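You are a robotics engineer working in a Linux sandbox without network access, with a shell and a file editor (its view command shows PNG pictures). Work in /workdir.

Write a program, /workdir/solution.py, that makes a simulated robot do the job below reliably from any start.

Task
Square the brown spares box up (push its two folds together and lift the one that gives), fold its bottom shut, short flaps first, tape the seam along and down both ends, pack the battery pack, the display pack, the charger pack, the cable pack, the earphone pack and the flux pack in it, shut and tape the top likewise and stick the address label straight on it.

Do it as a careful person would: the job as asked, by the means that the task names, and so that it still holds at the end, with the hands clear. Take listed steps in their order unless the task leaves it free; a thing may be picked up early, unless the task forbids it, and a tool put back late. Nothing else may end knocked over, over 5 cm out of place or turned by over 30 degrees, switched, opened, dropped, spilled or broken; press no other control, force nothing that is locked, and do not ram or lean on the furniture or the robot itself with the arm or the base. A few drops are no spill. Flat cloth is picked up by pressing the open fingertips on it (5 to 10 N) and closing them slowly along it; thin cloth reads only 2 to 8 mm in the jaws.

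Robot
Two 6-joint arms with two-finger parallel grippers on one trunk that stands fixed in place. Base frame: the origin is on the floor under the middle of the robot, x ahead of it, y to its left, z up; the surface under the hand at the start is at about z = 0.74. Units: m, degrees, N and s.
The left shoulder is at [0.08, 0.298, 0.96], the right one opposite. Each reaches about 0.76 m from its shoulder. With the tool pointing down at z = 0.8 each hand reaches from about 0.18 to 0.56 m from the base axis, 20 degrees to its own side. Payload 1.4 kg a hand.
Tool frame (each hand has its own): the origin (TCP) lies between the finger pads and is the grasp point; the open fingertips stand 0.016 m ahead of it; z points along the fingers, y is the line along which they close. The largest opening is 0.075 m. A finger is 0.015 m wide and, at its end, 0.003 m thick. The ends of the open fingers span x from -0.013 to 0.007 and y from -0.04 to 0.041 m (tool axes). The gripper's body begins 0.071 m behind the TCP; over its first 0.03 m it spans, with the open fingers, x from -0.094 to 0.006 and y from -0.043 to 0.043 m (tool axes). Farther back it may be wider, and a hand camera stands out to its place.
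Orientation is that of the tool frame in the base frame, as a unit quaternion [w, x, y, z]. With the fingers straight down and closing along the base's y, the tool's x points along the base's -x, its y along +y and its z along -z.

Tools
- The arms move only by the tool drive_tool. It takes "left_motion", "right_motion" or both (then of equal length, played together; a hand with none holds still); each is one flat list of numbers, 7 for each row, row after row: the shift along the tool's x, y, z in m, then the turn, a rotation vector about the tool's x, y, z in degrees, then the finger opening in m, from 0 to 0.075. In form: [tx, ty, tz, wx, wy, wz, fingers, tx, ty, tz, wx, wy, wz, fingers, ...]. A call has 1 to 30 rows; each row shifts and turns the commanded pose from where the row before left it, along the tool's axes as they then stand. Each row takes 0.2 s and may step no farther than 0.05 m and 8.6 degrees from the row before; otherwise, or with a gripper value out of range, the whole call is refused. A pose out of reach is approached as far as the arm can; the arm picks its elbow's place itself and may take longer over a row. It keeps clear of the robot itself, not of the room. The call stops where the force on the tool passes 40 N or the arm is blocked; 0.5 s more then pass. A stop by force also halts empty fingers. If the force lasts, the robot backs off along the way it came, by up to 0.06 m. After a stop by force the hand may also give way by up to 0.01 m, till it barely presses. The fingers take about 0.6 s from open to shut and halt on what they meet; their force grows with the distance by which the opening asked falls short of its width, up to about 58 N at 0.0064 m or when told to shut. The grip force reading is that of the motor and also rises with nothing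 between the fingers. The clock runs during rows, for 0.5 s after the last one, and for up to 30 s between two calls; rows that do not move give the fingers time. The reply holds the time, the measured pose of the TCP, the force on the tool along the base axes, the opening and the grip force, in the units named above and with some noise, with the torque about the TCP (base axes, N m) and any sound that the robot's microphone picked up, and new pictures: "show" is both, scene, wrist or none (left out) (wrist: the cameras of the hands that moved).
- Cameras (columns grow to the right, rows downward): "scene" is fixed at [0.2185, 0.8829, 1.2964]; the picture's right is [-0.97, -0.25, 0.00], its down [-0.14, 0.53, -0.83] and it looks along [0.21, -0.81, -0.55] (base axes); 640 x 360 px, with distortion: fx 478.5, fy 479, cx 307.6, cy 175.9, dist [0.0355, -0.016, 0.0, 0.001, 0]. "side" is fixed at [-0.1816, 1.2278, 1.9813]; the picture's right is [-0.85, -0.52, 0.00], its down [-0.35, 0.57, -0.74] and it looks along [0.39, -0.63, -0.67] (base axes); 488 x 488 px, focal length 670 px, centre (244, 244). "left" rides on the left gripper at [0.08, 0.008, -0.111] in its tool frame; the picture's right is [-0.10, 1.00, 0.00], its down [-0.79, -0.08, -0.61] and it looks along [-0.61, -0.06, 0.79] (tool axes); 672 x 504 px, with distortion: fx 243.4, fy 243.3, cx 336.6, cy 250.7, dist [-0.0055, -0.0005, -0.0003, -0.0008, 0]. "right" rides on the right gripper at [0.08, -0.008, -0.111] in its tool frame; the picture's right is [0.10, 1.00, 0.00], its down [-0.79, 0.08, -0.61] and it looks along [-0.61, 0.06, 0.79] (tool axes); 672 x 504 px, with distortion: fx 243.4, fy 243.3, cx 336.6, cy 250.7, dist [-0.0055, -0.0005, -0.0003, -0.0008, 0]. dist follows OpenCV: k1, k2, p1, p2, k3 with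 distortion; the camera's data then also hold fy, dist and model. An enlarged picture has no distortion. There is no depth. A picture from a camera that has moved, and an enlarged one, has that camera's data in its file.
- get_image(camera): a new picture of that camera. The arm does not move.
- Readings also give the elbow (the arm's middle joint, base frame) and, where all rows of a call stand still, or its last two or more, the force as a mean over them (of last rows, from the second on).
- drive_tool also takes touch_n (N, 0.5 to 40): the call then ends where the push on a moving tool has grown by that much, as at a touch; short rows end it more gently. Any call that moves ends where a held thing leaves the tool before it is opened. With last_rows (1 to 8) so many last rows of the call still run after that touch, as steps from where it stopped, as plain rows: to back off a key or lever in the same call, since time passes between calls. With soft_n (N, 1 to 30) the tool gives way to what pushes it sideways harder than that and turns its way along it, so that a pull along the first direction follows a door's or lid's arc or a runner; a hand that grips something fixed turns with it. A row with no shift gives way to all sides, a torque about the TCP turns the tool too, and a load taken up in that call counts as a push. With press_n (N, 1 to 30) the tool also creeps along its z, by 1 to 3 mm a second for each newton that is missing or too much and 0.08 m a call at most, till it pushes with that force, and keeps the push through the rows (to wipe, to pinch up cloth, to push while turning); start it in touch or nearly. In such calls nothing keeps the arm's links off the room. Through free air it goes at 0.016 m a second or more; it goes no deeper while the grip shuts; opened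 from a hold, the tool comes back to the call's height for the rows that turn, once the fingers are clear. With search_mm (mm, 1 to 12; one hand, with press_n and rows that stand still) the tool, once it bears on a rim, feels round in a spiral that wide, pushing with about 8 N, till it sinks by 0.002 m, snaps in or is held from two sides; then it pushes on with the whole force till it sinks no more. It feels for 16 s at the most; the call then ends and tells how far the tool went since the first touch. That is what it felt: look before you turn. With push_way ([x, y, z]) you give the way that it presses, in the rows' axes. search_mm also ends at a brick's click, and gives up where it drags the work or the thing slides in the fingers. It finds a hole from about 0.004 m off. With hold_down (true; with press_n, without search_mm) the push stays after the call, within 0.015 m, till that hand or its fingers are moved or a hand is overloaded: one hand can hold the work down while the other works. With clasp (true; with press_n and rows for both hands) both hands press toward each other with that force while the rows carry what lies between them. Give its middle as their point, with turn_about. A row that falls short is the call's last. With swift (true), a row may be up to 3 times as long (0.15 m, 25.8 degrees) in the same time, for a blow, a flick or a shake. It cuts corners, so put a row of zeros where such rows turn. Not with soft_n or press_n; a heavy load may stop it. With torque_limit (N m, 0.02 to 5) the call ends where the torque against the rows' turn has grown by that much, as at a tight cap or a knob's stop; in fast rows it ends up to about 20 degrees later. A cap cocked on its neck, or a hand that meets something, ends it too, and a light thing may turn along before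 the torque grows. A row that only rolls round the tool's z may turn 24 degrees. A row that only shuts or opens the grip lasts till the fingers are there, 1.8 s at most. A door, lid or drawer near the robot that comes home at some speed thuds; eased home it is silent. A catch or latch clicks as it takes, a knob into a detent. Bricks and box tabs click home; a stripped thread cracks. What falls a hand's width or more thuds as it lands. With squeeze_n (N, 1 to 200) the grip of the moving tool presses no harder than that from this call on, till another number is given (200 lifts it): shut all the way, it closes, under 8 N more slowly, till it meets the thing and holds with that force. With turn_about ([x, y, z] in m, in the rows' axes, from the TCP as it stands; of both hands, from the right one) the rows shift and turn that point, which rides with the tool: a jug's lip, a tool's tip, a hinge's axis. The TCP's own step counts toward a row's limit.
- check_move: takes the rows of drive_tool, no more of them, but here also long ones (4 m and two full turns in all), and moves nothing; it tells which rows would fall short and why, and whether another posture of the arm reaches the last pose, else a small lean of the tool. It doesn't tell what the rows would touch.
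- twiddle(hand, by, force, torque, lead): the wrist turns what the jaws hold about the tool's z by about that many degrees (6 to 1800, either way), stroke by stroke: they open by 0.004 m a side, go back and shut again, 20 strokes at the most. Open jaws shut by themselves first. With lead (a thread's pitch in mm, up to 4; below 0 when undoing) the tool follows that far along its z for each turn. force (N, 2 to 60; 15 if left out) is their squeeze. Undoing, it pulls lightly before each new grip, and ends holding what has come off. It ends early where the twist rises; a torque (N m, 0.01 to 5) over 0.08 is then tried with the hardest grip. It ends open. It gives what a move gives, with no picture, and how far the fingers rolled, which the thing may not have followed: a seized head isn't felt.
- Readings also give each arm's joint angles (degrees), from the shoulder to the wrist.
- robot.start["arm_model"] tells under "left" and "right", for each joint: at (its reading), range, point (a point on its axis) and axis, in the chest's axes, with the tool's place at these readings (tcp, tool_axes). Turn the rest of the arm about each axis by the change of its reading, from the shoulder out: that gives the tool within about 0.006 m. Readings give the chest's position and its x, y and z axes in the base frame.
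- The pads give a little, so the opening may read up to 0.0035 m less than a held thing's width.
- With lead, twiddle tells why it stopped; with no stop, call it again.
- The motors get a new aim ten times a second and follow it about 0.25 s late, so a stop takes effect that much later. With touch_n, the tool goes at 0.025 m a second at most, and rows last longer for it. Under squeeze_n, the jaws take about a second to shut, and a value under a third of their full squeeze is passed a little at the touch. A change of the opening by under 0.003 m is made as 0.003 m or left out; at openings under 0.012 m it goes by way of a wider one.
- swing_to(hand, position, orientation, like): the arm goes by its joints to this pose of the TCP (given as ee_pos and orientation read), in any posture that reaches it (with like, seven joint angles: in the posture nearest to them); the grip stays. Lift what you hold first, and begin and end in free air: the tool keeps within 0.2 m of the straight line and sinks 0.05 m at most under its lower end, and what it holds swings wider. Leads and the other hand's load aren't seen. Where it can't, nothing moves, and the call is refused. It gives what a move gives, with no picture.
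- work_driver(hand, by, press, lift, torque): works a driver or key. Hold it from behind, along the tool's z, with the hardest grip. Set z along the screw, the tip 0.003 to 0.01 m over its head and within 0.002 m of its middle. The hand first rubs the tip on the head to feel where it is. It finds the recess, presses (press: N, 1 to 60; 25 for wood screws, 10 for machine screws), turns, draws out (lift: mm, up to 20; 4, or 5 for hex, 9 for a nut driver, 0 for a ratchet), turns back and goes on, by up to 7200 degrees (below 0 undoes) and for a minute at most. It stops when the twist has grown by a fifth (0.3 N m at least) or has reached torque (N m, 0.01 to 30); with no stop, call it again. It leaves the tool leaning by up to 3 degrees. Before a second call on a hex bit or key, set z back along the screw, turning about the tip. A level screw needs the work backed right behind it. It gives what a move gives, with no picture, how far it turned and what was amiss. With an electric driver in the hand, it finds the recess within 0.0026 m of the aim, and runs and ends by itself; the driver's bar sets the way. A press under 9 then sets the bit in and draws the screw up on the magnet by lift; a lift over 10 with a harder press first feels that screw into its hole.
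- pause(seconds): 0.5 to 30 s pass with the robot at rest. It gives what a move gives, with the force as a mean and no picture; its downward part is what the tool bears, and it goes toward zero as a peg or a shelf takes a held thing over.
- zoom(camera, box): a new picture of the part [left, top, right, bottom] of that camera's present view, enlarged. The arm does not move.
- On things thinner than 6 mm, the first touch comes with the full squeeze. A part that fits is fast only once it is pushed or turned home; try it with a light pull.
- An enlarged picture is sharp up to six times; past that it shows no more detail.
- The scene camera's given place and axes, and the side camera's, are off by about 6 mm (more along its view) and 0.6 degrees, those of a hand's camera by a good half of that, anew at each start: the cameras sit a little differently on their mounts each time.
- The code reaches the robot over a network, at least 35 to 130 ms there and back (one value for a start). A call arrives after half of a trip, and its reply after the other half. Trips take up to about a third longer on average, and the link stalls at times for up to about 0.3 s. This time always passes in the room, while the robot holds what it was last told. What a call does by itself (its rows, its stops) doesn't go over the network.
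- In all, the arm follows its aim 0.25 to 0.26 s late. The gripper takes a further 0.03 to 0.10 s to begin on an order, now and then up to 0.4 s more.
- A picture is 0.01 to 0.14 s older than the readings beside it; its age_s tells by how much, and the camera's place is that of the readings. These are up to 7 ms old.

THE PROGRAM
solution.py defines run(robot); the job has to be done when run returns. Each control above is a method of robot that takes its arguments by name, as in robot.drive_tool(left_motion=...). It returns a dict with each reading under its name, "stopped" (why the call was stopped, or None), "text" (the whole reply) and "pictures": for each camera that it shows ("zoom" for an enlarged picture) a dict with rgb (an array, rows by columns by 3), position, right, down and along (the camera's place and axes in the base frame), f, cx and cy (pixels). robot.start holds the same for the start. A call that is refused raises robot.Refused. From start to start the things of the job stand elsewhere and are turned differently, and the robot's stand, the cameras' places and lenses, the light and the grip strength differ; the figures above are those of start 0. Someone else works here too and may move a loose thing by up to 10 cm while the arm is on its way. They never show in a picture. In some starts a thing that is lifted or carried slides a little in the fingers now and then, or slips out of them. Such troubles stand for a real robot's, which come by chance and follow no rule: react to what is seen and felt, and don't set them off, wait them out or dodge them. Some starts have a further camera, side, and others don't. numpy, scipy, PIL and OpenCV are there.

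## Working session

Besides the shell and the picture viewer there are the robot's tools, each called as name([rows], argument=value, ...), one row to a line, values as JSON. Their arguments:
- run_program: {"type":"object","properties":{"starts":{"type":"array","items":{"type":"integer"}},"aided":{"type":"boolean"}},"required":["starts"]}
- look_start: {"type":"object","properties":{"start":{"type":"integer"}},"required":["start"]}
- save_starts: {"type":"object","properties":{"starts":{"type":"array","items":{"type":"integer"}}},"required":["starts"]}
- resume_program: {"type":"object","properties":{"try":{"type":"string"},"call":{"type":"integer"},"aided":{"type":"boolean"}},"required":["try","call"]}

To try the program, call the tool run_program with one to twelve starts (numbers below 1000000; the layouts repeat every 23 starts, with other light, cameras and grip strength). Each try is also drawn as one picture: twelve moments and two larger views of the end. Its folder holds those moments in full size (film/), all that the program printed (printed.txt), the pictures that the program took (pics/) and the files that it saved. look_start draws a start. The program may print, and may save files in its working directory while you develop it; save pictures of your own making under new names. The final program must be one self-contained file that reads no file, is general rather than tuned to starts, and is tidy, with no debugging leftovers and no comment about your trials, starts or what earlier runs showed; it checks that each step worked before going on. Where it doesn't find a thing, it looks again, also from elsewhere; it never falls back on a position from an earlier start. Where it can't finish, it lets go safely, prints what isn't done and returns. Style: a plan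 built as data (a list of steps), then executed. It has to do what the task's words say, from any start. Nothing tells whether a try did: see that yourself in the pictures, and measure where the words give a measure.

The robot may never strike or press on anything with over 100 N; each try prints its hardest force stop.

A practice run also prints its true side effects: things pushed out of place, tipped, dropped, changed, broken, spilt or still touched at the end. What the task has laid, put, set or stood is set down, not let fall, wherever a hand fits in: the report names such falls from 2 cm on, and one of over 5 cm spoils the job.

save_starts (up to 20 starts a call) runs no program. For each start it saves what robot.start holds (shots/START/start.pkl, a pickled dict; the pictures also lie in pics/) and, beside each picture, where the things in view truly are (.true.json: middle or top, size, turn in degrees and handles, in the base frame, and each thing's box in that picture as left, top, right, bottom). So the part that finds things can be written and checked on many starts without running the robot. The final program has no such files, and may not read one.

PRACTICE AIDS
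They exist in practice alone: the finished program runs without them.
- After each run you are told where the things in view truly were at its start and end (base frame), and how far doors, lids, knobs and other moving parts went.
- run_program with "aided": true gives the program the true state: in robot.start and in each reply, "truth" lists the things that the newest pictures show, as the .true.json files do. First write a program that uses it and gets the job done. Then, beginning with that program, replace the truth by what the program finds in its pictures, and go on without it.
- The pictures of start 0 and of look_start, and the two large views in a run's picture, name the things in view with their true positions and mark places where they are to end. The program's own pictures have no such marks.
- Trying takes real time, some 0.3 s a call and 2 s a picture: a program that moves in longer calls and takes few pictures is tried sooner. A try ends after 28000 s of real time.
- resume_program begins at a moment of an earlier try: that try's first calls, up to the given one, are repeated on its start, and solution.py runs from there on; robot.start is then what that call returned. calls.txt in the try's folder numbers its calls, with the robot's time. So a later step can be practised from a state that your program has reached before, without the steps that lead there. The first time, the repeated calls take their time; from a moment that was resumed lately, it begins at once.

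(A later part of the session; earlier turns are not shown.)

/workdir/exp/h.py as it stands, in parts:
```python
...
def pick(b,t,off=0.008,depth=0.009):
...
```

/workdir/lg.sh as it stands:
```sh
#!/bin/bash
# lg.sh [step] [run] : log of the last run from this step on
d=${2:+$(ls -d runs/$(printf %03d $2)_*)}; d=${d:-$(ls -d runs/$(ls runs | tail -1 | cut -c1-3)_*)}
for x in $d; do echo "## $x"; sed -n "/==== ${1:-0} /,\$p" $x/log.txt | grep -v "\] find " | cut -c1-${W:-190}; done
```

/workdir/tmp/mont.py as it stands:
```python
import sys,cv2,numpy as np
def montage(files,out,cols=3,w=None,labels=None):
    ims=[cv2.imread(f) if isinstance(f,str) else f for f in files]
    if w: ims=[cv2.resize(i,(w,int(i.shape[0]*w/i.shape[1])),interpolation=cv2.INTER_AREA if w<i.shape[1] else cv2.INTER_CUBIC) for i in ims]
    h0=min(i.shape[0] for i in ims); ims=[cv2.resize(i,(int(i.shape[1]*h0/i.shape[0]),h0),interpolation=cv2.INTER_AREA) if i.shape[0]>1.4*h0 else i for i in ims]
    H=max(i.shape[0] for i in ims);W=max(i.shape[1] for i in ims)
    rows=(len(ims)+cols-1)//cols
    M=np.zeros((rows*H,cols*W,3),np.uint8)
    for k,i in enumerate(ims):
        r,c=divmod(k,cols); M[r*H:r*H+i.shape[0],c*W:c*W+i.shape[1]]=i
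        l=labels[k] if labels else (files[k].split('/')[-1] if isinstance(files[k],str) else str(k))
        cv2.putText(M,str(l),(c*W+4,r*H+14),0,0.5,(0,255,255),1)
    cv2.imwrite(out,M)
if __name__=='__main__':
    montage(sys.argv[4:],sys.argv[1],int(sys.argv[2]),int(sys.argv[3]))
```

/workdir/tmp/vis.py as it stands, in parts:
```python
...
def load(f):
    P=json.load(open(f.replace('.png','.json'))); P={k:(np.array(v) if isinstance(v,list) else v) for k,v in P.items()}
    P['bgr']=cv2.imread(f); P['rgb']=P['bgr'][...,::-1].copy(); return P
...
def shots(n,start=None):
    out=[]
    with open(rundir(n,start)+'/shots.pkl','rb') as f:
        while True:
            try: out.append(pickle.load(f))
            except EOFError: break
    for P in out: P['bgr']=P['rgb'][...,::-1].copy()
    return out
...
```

```bash
cd /workdir && ./lg.sh 3
```

```text
## runs/067_start22
[149] ==== 3 square the box up  clock 267.3
[152] lying [0.4507 -0.06845 -89.57 2.472] 0.8519 230 T: c= front=[0.46, 0.005, 0.742] yaw=-90.0 tilt=0 th=[2.0] 
[161] lying [0.3885 -0.01349 -83.89 1.848] 0.8555 225 T: c= front=[0.391, 0.058, 0.742] yaw=-84.0 tilt=0 th=[2.0] 
[169] F12 3.5 r tip [0.404 -0.187 0.771] e [-4 9 -3] F (2.2 -10.6 -1.8) g 0
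[171]  T: c= front=[0.39, 0.068, 0.751] yaw=-85.0 tilt=5 th=[2.0] 
[172] F16 6.3 r tip [0.404 -0.185 0.78] e [-4 9 -3] F (2.2 -15.5 -1.8) g 0
[174]  T: c= front=[0.39, 0.068, 0.753] yaw=-85.0 tilt=6 th=[2.0] 
[175] F19 7.7 r tip [0.405 -0.183 0.785] e [-3 9 -3] F (2.1 -18.5 -1.7) g 0
[177]  T: c= front=[0.39, 0.068, 0.755] yaw=-85.0 tilt=7 th=[2.0] 
[178] F22 15.3 r tip [0.404 -0.175 0.798] e [-4 15 3] F (1.5 -18.2 2.5) g 0
[180]  T: c= front=[0.39, 0.067, 0.742] yaw=-85.0 tilt=0 th=[24.2] 
[181] arc 24.64 0.1364 -0.3963
[182] arc 37.68 0.1411 -0.8515
[183] arc 51.52 0.1425 -1.429
[184] arc 65.94 0.144 -2.091
[185] arc 77.97 0.1457 -2.396
[186] arc 89.34 0.1462 -2.601
[198] lying [0.3855 0.01544 -83.06 47.79] 0.9203 231 T: c= front=[0.389, 0.065, 0.742] yaw=-84.0 tilt=0 th=[47.5] 
[205] nest l tip [0.363 0.186 0.738] e [-3 8 -1] F (-2.3 6.6 10.2) g 0
[205] nest r tip [0.399 -0.113 0.846] e [-3 3 -2] F (0.5 -1.2 1.9) g 0.03
[207]  T: c= front=[0.388, 0.075, 0.742] yaw=-84.0 tilt=0 th=[47.4] 
[208] 108 l tip [0.363 0.186 0.739] e [-3 7 0] F (-1.1 9.3 9.8) g 0
[208] 108 r tip [0.383 0.015 0.882] e [-4 9 0] F (-4.3 -3 2) g 0.0297
[210]  T: c= front=[0.389, 0.074, 0.743] yaw=-84.0 tilt=1 th=[107.5] 
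[213] free l tip [0.348 0.327 0.833] e [1 -0 -5] F (-1.8 -2.1 -0.9) g 0
[213] free r tip [0.384 0.013 0.881] e [-3 6 -0] F (1 -0.5 3.4) g 0.0297
[215]  T: c= front=[0.389, 0.074, 0.742] yaw=-84.0 tilt=0 th=[106.7] 
[216] most r tip [0.376 0.071 0.845] e [-4 4 7] F (-3.9 -5.9 7) g 0.0294
[218]  T: c= front=[0.389, 0.074, 0.742] yaw=-84.0 tilt=0 th=[135.0] 
[222]  T: c= front=[0.389, 0.075, 0.742] yaw=-84.0 tilt=0 th=[135.0] 
[227] lying [0.3769 0.06352 -83.25 92.19] 0.9585 185 T: c= front=[0.386, 0.062, 0.742] yaw=-83.0 tilt=0 th=[92.3] 
[227] done T: c= front=[0.386, 0.062, 0.742] yaw=-83.0 tilt=0 th=[92.3]  cpu 2.916
[227] ==== 4 stand it bottom up  clock 369.8
[231] clasp l tip [0.332 0.173 0.819] e [2 0 0] F (-2.2 3.3 -0.9) g 0
[231] clasp r tip [0.357 -0.054 0.819] e [-0 -0 -0] F (-1.2 -3.4 -0.5) g 0
[234] up T: c=[0.3414 0.05764 0.901] front=[0.265, 0.048, 0.901] yaw=-83.0 tilt=92 th=[90.2] 
[237] over T: c=[0.415 0.0173 0.875] front=[0.339, 0.005, 0.875] yaw=-81.0 tilt=82 th=[90.2] 
[240] down T: c=[0.413 0.01743 0.864] front=[0.337, 0.005, 0.864] yaw=-81.0 tilt=90 th=[90.3] 
[245]  T: c=[0.412 0.01643 0.864] front=[0.336, 0.004, 0.864] yaw=-81.0 tilt=90 th=[90.3] 
[251] standing [0.4025 0.01793 -80.36 90.32] 0.8394 554 T: c=[0.412 0.01643 0.864] front=[0.336, 0.004, 0.864] yaw=-81.0 tilt=90 th=[90.3] 
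[251] done T: c=[0.412 0.01643 0.864] front=[0.336, 0.004, 0.864] yaw=-81.0 tilt=90 th=[90.3]  cpu 0.932
```

```bash
cd /workdir
for f in e19 e27 e29 e30 e35; do echo "#### $f"; cat exp/$f.py; done
```

```text
#### e19
def run(robot):
    b=B(robot); c,u,v=boxpose(b)
    def F(s,phi,r,out=0,f=0):
        tilt=np.interp(phi,[90,150],[18,10])
        R=frame(-Z*cosd(tilt)-s*u*sind(tilt)+0.36*v,-v)
        return (*tipP(c+s*u*(0.11+out-r*sind(phi))+Z*r*cosd(phi)+0.003*v,R),0,(TIP,-f*(s*u*cosd(phi)+Z*sind(phi))))
    both=lambda P:{h:[F(s,p,r,0,f) for p,r,f in P] for h,s in(('left',-1),('right',1))}
    for P in(((145,0.048,3),(137,0.053,1),(130,0.058,0)),((120,0.064,0),(110,0.068,0),(100,0.068,0),(85,0.068,0),(60,0.06,0),(30,0.06,0))):
        b.play(both(P)); b.rep(P[-1][0]); boxrep(b)
    b.move(left=F(-1,0,0.1,out=0.03)[:3],right=F(1,0,0.1,out=0.03)[:3]); look(b)
    H='right'
    c=V(0.489,-0.195,0.769); Rg=rot(Z,7)
    G=grasp(0,-0.05); p,R=c+Rg@G[0],Rg@G[1]
    b.move(right=(V(0.38,-0.24,0.96),frame(-Z+0.25*X,-X),0.06))
    b.move(right=(p+0.06*Z,R))
    b.move(right=(p-0.003*Z,R),step=0.01); b.grip(H,0); b.rep('grip',[H]); b.load[H]=(3.6,V(-0.08,0.02,0))
    b.move(right=(p+0.12*Z,R),step=0.03,show='wrist'); print(b.T['red tape gun'])
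    c=V(0.36,-0.30,0.769); Rg=rot(Z,-80); p,R=c+Rg@G[0],Rg@G[1]
    b.move(right=(p+0.12*Z,R),show='wrist'); print(b.T['red tape gun']); b.move(right=(p+0.025*Z,R),show='wrist'); print(b.T['red tape gun']); b.rep('hov',[H]); b.load[H]=None
    b.move(right=(p,R),step=0.006); b.rep('down',[H]); b.grip(H,0.06)
    b.move(right=(p+0.09*Z,R),show='wrist'); print(b.T['red tape gun'])
    b.move(right=(V(0.33,-0.27,0.92),frame(-Z+0.25*X,-X),0)); look(b)
#### e27
def run(robot):
    b=B(robot); gun=dict(centre=[0.376,-0.291,0.769],yaw=-82)
    c,u,v=boxpose(b,0.915); b.A=np.column_stack([u,v,Z])
    b.move(right=(b.goal('right')[0]+0.08*Z-0.04*v,b.goal('right')[1]))
    pickgun(b,gun); holdA(b,c,u); look(b); b.zoom('left',c,0.1)
    c,u,v=boxpose(b,0.915); H='right'; d=-u
    P=lambda s,z,n: (*tool(GF,c+s*u+z*Z,gunR(d,n)),0)
    b.swing(right=ik(H,*P(0.19,0.0,0)[:2])[0]); b.move(right=P(0.145,-0.055,0),step=0.015); gunrep(b,'near',c,u)
    r=Roll(b,c,u)
    for s in (0.14,0.135,0.13): r.step((s,0,-0.055),0,0,0,free=True)
    for N in (2,4): r.step((0.12,0,-0.055),0,0,N,gain=0)
    b.zoom('scene',c+0.12*u-0.03*Z,0.09)
    r.T+=1
    for z in np.arange(-0.05,-0.009,0.004): r.step((0.12,0,z),0,0,np.interp(z,[-0.05,-0.015],[4,8]))
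    gunrep(b,'',c,u); b.zoom('scene',c+0.12*u-0.03*Z,0.09); b.zoom('right',c+0.12*u-0.03*Z,0.09)
#### e29
def run(robot):
    b=B(robot); c,u,v=boxpose(b,0.915); b.A=np.column_stack([u,v,Z])
    gunrep(b,'',c,u); print(b.last['clock']); b.call('get_image',camera='right')
    r=Roll(b,c,u)
    for s in (0.14,0.135,0.13): r.step((s,0,-0.055),0,0,0,free=True)
    for N in (2,4): r.step((0.12,0,-0.055),0,0,N,gain=0)
    r.T+=1
    for k,z in enumerate(np.arange(-0.05,-0.009,0.005)):
        r.step((0.12,0,z),0,0,5)
        if k%3==2: gunrep(b,'',c,u)
    r.step((0.118,0,-0.005),0,0,3); ue=r.at()[0]-0.012
    for z,a in ((0.002,0),(0.009,20),(0.014,45)): r.step((ue+0.012,0,z),a,0,1.5,free=True)
    gunrep(b,'',c,u); b.zoom('scene',c+0.1*u,0.07)
    for s in (0.006,0,-0.006): r.step((ue+s,0,0.014),90,0,1,free=True)
    for k,s in enumerate(np.arange(0.094,0.035,-0.008)): r.step((s,0,0.012),90,-k*0.5,min(3+k,5))
    gunrep(b,'',c,u); b.zoom('left',c+0.06*u,0.1); b.zoom('side',c+0.06*u,0.1); b.call('get_image',camera='right')
#### e30
def run(robot):
    b=B(robot); c,u,v=boxpose(b,0.915); b.A=np.column_stack([u,v,Z])
    r=Roll(b,c,u); r.T=0.3; r.S=-0.6; gunrep(b,'',c,u)
    holdB(b,c,u); gunrep(b,'B',c,u); r.T=0.6
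    for s in np.arange(0.028,-0.1,-0.01): r.step((s,0,0.012),90,np.interp(s,[-0.095,0.03],[-57,-5]),5)
    gunrep(b,'',c,u); b.zoom('scene',c-0.08*u,0.1)
    for s,z,a,N in ((-0.102,0.011,90,3),(-0.11,0.012,90,1.5),(-0.118,0.011,110,1.5),(-0.125,0.005,150,1.5),(-0.126,-0.003,180,1.5)): r.step((s,0,z),a,-57,N,free=True)
    b.zoom('scene',c-0.1*u,0.1)
    for k,z in enumerate(np.arange(-0.008,-0.06,-0.006)): r.step((-0.12,0,z),180,-57,min(3+k,5))
    gunrep(b,'',c,u); b.zoom('scene',c-0.1*u-0.03*Z,0.1)
    for n in (-52,-47,-42,-37,-32): r.step((-0.12,0,-0.057),180,n,5)
    gunrep(b,'',c,u); b.zoom('scene',c-0.1*u-0.03*Z,0.1)
#### e35
def run(robot):
    b=B(robot); look(b); c,u,v=boxpose(b,0.84); m,u=shove(b,c,yawof(u),V(0.44,-0.02,0),-33,0.80,F=5); clasp(b,m+0.2*Z,u,0.04); look(b)
    c,u,v=boxpose(b,0.839); b.A=np.column_stack([u,v,Z]); print(c,yawof(u))
    RR=frame(-Z+0.36*v,-v); oR=V(-0.01,0,0.016); RL=frame(u*sind(35)-Z*cosd(35),-u); oL=V(0,0.003*np.sign(RL[:,1]@-v),0.016)
    Rs=frame(-Z+0.9*v,-v); Ls=rot(u,-30)@RL
    b.move(left=put(c+0.11*v+0.13*Z,Ls,0,oL),right=put(c-0.105*v+0.13*Z,RR,0.06,oR))
    b.move(left=put(c+0.09*v-0.012*Z,Ls,0,oL),right=put(c-0.095*v+0.055*Z,RR,0.06,oR),step=0.02)
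    fold(b,c,-v,'right',RR,0.06,oR,18,'left',Ls,0,oL); look(b); b.zoom('scene',c,0.17)
    c,u,v=boxpose(b,0.839)
    b.move(left=put(c+0.095*v+0.055*Z,RL,0,oL),right=put(c-0.105*v+0.06*Z,Rs,0.06,oR)); b.move(right=put(c-0.087*v-0.012*Z,Rs,0.06,oR),step=0.02)
    fold(b,c,v,'left',RL,0,oL,10,'right',Rs,0.06,oR); look(b); b.zoom('scene',c,0.17)
```

```bash
cd /workdir && cat tmp/m.py; python3 - <<'E'
import pickle,glob
for r in (45,46,47,48,49):
    f=open(glob.glob(f'runs/{r:03d}_*/shots.pkl')[0],'rb'); k=0; o=[]
    while True:
        try: P=pickle.load(f)
        except EOFError: break
        o.append((k,P['n'],P['cam'],P['rgb'].shape[1])); k+=1
    print(r,[x for x in o if x[2]!='scene' or x[3]!=640])
E
```

```text
#!/usr/bin/env python3
"""m.py RUN cols width [indices|all|name filters]: montage of a run's pictures (after the start's)"""
import sys,glob,os
sys.path.insert(0,'/workdir/tmp')
from mont import montage
if os.path.exists('tmp/m.png'): os.remove('tmp/m.png')
run=sys.argv[1]
runs=sorted(glob.glob('runs/*'),key=lambda r:int(r.split('/')[1].split('_')[0]))
d=runs[int(run)] if run.startswith('-') else [r for r in runs if int(r.split('/')[1].split('_')[0])==int(run)][0]
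F=[f for f in sorted(glob.glob(d+'/pics/*.png')) if not os.path.basename(f).startswith('000')]
sel=sys.argv[4:]
if sel and sel[0]=='film': 
    F=sorted(glob.glob(d+'/film/*.png')); sel=sel[1:]
elif sel and sel[0]=='own':
    F=sorted(f for f in glob.glob(d+'/*.png')+glob.glob(d+'/*.jpg') if 'film' not in f); sel=sel[1:]
out=[]
for s in sel or ['all']:
    if s=='all': out+=F
    elif ':' in s: a,b=s.split(':'); out+=F[int(a) if a else None:int(b) if b else None]
    elif s.lstrip('-').isdigit(): out.append(F[int(s)])
    else: out+=[f for f in F if s in os.path.basename(f)]
print(d,len(F),len(out))
montage(out,'tmp/m.png',int(sys.argv[2]),int(sys.argv[3]),[f'{F.index(f)}:{os.path.basename(f)[:-4]}' for f in out])
45 [(5, 173, 'side', 488), (7, 175, 'left', 672), (12, 198, 'right', 672)]
46 [(3, 216, 'left', 672), (4, 217, 'side', 488), (6, 227, 'side', 488)]
47 []
48 [(1, 180, 'right', 672), (8, 216, 'left', 672), (9, 217, 'side', 488), (10, 218, 'right', 672)]
49 []
```

```bash
cd /workdir && ls && wc -l prog/*.py && cat prog/a_arm.py
```

```text
build.py
exp
lg.sh
mk.py
mk.sh
pics
prog
runs
shots
solution.py
src
start0
tmp
  340 prog/a_arm.py
  367 prog/b_see.py
  132 prog/c_job.py
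  156 prog/d_packs.py
  105 prog/dev.py
  250 prog/e_square.py
   13 prog/z_plan.py
 1363 total
"""Sets up the brown spares box, packs it, tapes it shut and labels it.

The job is the list PLAN at the end of this file. All places are measured with the two hand
cameras, by fitting the outlines of known shapes. Units are metres, degrees and newtons.
"""
from collections import namedtuple

import cv2
import numpy as np
from scipy.spatial.transform import Rotation

# ---------------------------------------------------------------- geometry

X, Y, Z = np.eye(3)
FLAT = X + Y
TABLE = 0.74


class Trouble(Exception):
    """A step did not work."""


def vec(*numbers):
    return np.array(numbers, float)


def norm(v):
    return float(np.linalg.norm(v))


def unit(v):
    return np.asarray(v, float) / norm(v)


def cross(a, b):
    return vec(a[1] * b[2] - a[2] * b[1], a[2] * b[0] - a[0] * b[2], a[0] * b[1] - a[1] * b[0])


def sin(angle):
    return np.sin(np.radians(angle))


def cos(angle):
    return np.cos(np.radians(angle))


def atan(y, x):
    return np.degrees(np.arctan2(y, x))


def wrap(angle, period=360):
    return (angle + period / 2) % period - period / 2


def heading(yaw):
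    return vec(cos(yaw), sin(yaw), 0)


def yaw_of(v):
    return atan(v[1], v[0])


def level(point, z):
    return vec(point[0], point[1], z)


def rotation(turn):
    turn = np.radians(turn)
    return cv2.Rodrigues(turn)[0] if turn.ndim == 1 else Rotation.from_rotvec(turn).as_matrix()


def turn_of(matrix):
    return np.degrees(Rotation.from_matrix(matrix).as_rotvec())


def frame(z, x):
    """The orientation with this z axis whose x axis is nearest to x."""
    z = unit(z)
    x = unit(x - z * (x @ z))
    return np.column_stack([x, cross(z, x), z])


# ---------------------------------------------------------------- the arms

LOW = vec(-148, -88, 2, -88, 2, -118)
HIGH = vec(173, 118, 175, 88, 178, 118)
REST = vec(0, 0, 90, 0, 90, 0)
LINKS = np.array([(0.02, 0, 0), (0, 0, 0.264), (0.245, 0, 0.06), (0.074, 0, 0), (0, 0, 0), (0.1663, 0, -0.044)])
FRICTION = vec(0.24, 0.95, 0.76, 1.06, 1.0, 0.71)
STIFFNESS = np.radians(vec(80, 80, 80, 10, 10, 10))
# How far off the joints' zeros, the camera's turn and shift, and the shoulder's turn and shift may be.
DOUBT = vec(0.6, 0.6, 0.7, 2.5, 2.5, 3, 0.4, 0.4, 0.3, 0.004, 0.0025, 0.005, 0.5, 0.7, 0.1, 0.008, 0.005, 0.004)
TIP = vec(0, 0, 0.016)
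OPEN = 0.075
HULL = np.array([TIP, (0.105, 0, -0.11), (-0.094, 0.045, -0.06), (-0.094, -0.045, -0.06), (0, 0.06, -0.06), (0, -0.06, -0.06)])
CLEAR, LOW_CLEAR = 0.955, 0.855

Goal = namedtuple('Goal', 'place axes opening force point', defaults=(None, None, TIP))
Goal.__doc__ = 'Where a point of the tool is to be, with the tool axes, the opening and the force that it exerts.'


class Arm:
    """One arm: its kinematics, its calibration and what it was last told."""

    def __init__(self, name, side):
        self.name, self.side = name, side
        self.shoulder = vec(0.06, 0.3 * side, 0.96)
        self.errors, self.doubt, self.stand = np.zeros(len(DOUBT)), np.diag(DOUBT), np.eye(3)
        self.reading = self.sent = self.wanted = None
        self.opening = self.width = OPEN
        self.load, self.adrift, self.cast = None, True, np.zeros(3)

    def ideal(self):
        return Arm(self.name, self.side)

    def correct(self, change, doubt):
        self.errors, self.doubt = self.errors + change, doubt
        self.stand, self.shoulder = rotation(self.errors[12:15]), self.shoulder + change[15:]

    def chain(self, angles):
        """The joints' places and axes, the TCP and the tool axes."""
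        s = -self.side
        place, axes, points, lines = self.shoulder, self.stand, [], []
        for axis, angle, link in zip((s * Z, Y, Y, Y, -s * Z, s * X), (angles - REST).T, LINKS):
            points.append(place)
            lines.append(axes @ axis)
            axes = axes @ rotation(np.multiply.outer(angle, axis))
            place = place + axes @ link
        return points, lines, place, axes @ np.column_stack([-Z, Y, X])

    def forward(self, angles, point=TIP):
        place, axes = self.chain(angles)[2:]
        return place + axes @ point, axes

    def inverse(self, place, axes, point=TIP):
        """Joint angles, and the least margin to a limit (below zero: out of reach)."""
        s = -self.side
        axes = self.stand.T @ axes
        wrist = (place - self.shoulder) @ self.stand - axes @ (point + vec(0.044, 0, 0.1663))
        out = unit(wrist * FLAT)
        across, z = cross(Z, out), axes[:, 2]
        pitch, yaw = atan(-z[2], z @ out), np.degrees(np.arcsin(np.clip(z @ across, -1, 1)))
        r, h = wrist @ out - 0.02 - 0.074 * cos(pitch), wrist[2] + 0.074 * sin(pitch)
        upper, fore = 0.264, np.hypot(0.245, 0.06)
        spare = upper + fore - 0.005 - np.hypot(r, h)
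        span = np.clip(np.hypot(r, h), 0.03, upper + fore - 0.004)
        lift = 90 - atan(h, r) - np.degrees(np.arccos((upper ** 2 + span ** 2 - fore ** 2) / (2 * upper * span)))
        elbow = 180 + atan(0.06, 0.245) - np.degrees(np.arccos((upper ** 2 + fore ** 2 - span ** 2) / (2 * upper * fore)))
        up = cross(out * cos(pitch) - Z * sin(pitch), across)
        roll = atan(-axes[:, 0] @ cross(z, up), -axes[:, 0] @ up)
        angles = vec(s * yaw_of(out), lift, elbow, wrap(pitch - lift - elbow + 90), 90 - s * yaw, s * roll)
        read = angles - self.errors[:6]
        return angles, min((read - LOW).min(), (HIGH - read).min(), spare * 1000)

    def solve(self, goal):
        return self.inverse(goal.place, goal.axes, goal.point)[0]

    def margin(self, goal):
        return self.inverse(goal.place, goal.axes, goal.point)[1]

    def lean(self, place, z, x, margin=8):
        """Tool axes near z and x, leant forward as far as the arm needs it to reach the place."""
        out = unit((place - self.shoulder) * FLAT)
        choices = [frame(unit(z) + k * out, x) for k in np.arange(0, 1.0, 0.04)]
        return max(choices, key=lambda axes: min(self.inverse(place, axes)[1], margin))

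    def jacobian(self, angles, point):
        points, lines, place, axes = self.chain(angles)
        return np.cross(lines, place + axes @ point - points)

    def force_for(self, shift, point=TIP):
        """The force that would move this point of the tool by that much against the soft joints."""
        lever = self.jacobian(self.wanted, point)
        return np.linalg.solve(np.radians(lever.T / STIFFNESS @ lever), shift)

    @property
    def angles(self):
        return self.reading + self.errors[:6]

    @property
    def axes(self):
        return self.forward(self.angles)[1]

    def at(self, point=TIP):
        return self.forward(self.angles, point)[0]

    def goal(self, point=TIP):
        return Goal(*self.forward(self.wanted, point), self.opening, None, point)

    def hull(self, angles):
        place, axes = self.chain(angles)[2:]
        return place[..., None, :] + HULL @ np.swapaxes(axes, -1, -2)


class Body:
    """Both arms, driven in joint angles with allowance for friction, load and the wanted force."""

    def __init__(self, robot):
        self.robot = robot
        self.left, self.right = self.arms = Arm('left', 1), Arm('right', -1)
        self.reply = None
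        self.take(robot.start)
        self.settle()

    def take(self, reply):
        self.reply = reply
        for arm in self.arms:
            w, *xyz = reply[arm.name + '_orientation']
            posed = arm.ideal().inverse(vec(*reply[arm.name + '_ee_pos']), Rotation.from_quat(xyz + [w]).as_matrix(), 0 * TIP)[0]
            joints = np.delete(vec(*reply[arm.name + '_joint angles']), 2)
            arm.reading = joints + np.clip(posed - joints, -0.3, 0.3) / 2
            arm.width = reply[arm.name + '_grip_width']

    def settle(self):
        """After a stop the robot's command is the measured pose."""
        for arm in self.arms:
            arm.sent, arm.wanted, arm.adrift = arm.reading, arm.angles, True

    def call(self, control, **arguments):
        reply = getattr(self.robot, control)(**arguments)
        if 'left_ee_pos' in reply:
            self.take(reply)
        return reply

    def heard(self, sound):
        return any(line.startswith('heard') and sound in line for line in self.reply['text'].split('\n'))

    def pause(self, seconds):
        self.call('pause', seconds=seconds)

    def anchor(self, arm):
        """Sends the command once as a pose, so that the rows that follow count from a known one."""
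        place, axes = arm.ideal().chain(arm.sent)[2:]
        *xyz, w = Rotation.from_matrix(axes).as_quat().tolist()
        try:
            self.call('swing_to', hand=arm.name, position=place.tolist(), orientation=[w] + xyz,
                      like=np.insert(arm.sent, 2, 0).tolist())
            arm.adrift = False
        except self.robot.Refused:
            pass

    def send(self, plans, **options):
        """Plays lists of (motor angles, opening), one for each arm. False if the robot stopped."""
        rows, stops = {arm: [] for arm in plans}, {arm: [arm.sent] for arm in plans}
        for stage in zip(*plans.values()):
            parts = 1
            for arm, (angles, _) in zip(plans, stage):
                (p, a), (q, b) = arm.chain(stops[arm][-1])[2:], arm.chain(angles)[2:]
                parts = max(parts, int(norm(q - p) / 0.043) + 1, int(norm(turn_of(a.T @ b)) / 7.6) + 1)
            for arm, (angles, opening) in zip(plans, stage):
                for step in np.linspace(stops[arm][-1], angles, parts + 1)[1:]:
                    (p, a), (q, b) = arm.chain(stops[arm][-1])[2:], arm.chain(step)[2:]
                    rows[arm].append([*(a.T @ (q - p)), *turn_of(a.T @ b), opening])
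                    stops[arm].append(step)
        count = len(next(iter(rows.values())))
        for first in range(0, count, 30):
            last = min(first + 30, count)
            for arm in plans:
                options[arm.name + '_motion'] = np.ravel(rows[arm][first:last]).tolist()
                arm.sent, arm.opening = stops[arm][last], rows[arm][last - 1][6]
            if self.call('drive_tool', **options)['stopped']:
                self.settle()
                return False
        return True

    def drive(self, paths):
        """Plays lists of (true joint angles, goal or None), one for each arm."""
        plans = {}
        for arm, path in paths.items():
            at, lead, opening, plans[arm] = arm.angles, np.zeros(6), arm.opening, []
            for angles, goal in path:
                moving = np.abs(angles - at) > 0.08
                lead, at = np.where(moving, FRICTION * np.sign(angles - at), lead), np.where(moving, angles, at)
                motors = angles + lead - arm.errors[:6]
                if arm.load:
                    motors += arm.jacobian(angles, arm.load[1]) @ (arm.load[0] * Z) / STIFFNESS
                if goal and goal.force is not None:
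                    motors += arm.jacobian(angles, goal.point) @ goal.force / STIFFNESS
                if goal and goal.opening is not None:
                    opening = float(np.clip(goal.opening, 0, OPEN))
                plans[arm].append((np.clip(motors, LOW + 0.3, HIGH - 0.3), opening))
            arm.wanted = path[-1][0]
        return self.send(plans)

    def play(self, paths):
        """Plays lists of goals, one row for each goal."""
        return self.drive({arm: [(arm.solve(goal), goal) for goal in path] for arm, path in paths.items()})

    def move(self, goals, step=0.03, rows=1):
        """Goes straight to the goals."""
        starts = {arm: arm.goal(goal.point) for arm, goal in goals.items()}
        turns = {arm: turn_of(starts[arm].axes.T @ goal.axes) for arm, goal in goals.items()}
        for arm, goal in goals.items():
            rows = max(rows, int(norm(goal.place - starts[arm].place) / step) + 1, int(norm(turns[arm]) / 7) + 1)
        return self.play({arm: [goal._replace(place=starts[arm].place * (1 - k) + goal.place * k,
                                              axes=starts[arm].axes @ rotation(turns[arm] * k))
                                for k in np.linspace(0, 1, rows + 1)[1:]] for arm, goal in goals.items()})

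    def swing(self, targets, floor=CLEAR):
        """Goes by the joints to these angles, keeping the hands above the floor between the ends."""
        rows = max(int(np.abs(angles - arm.wanted).max() / 6) + 2 for arm, angles in targets.items())
        paths = {}
        for arm, angles in targets.items():
            least = min(floor, arm.hull(angles)[:, 2].min(), arm.hull(arm.wanted)[:, 2].min()) - 0.002
            path = np.linspace(arm.wanted, angles, rows + 1)[1:]
            for row in path:
                while arm.hull(row)[:, 2].min() < least and row[1] > -60:
                    row[1] -= 0.5
            paths[arm] = [(row, None) for row in path] + [(angles, None)]
        return self.drive(paths)

    def rise(self, *arms, height=CLEAR + 0.01):
        """Lifts the hands straight up, out of everything on the table."""
        paths = {}
        for arm in arms:
            place, axes = arm.forward(arm.wanted)
            if arm.hull(arm.wanted)[:, 2].min() < height - 0.012:
                places = np.linspace(place, level(place, max(height, place[2] + 0.01)), 8)[1:]
                paths[arm] = [Goal(p, arm.lean(p, axes[:, 2], axes[:, 0], 2)) for p in places]
        done = not paths or self.play(paths)
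        for arm in arms:
            if done and arm.adrift:
                self.anchor(arm)
        return done

    def hover(self, goals, height=CLEAR + 0.01):
        """Brings the hands over their goals, clear of everything on the table."""
        self.rise(*goals, height=height)
        targets = {}
        for arm, goal in goals.items():
            over = level(goal.place + goal.axes @ (TIP - goal.point), max(height, goal.place[2]))
            targets[arm] = arm.inverse(over, arm.lean(over, goal.axes[:, 2], goal.axes[:, 0]))[0]
            if goal.opening is not None:
                arm.opening = goal.opening
        return self.swing(targets, height - 0.01)

    def grip(self, arm, opening, **options):
        return self.send({arm: [(arm.sent, float(np.clip(opening, 0, OPEN)))] * 2}, **options)
```

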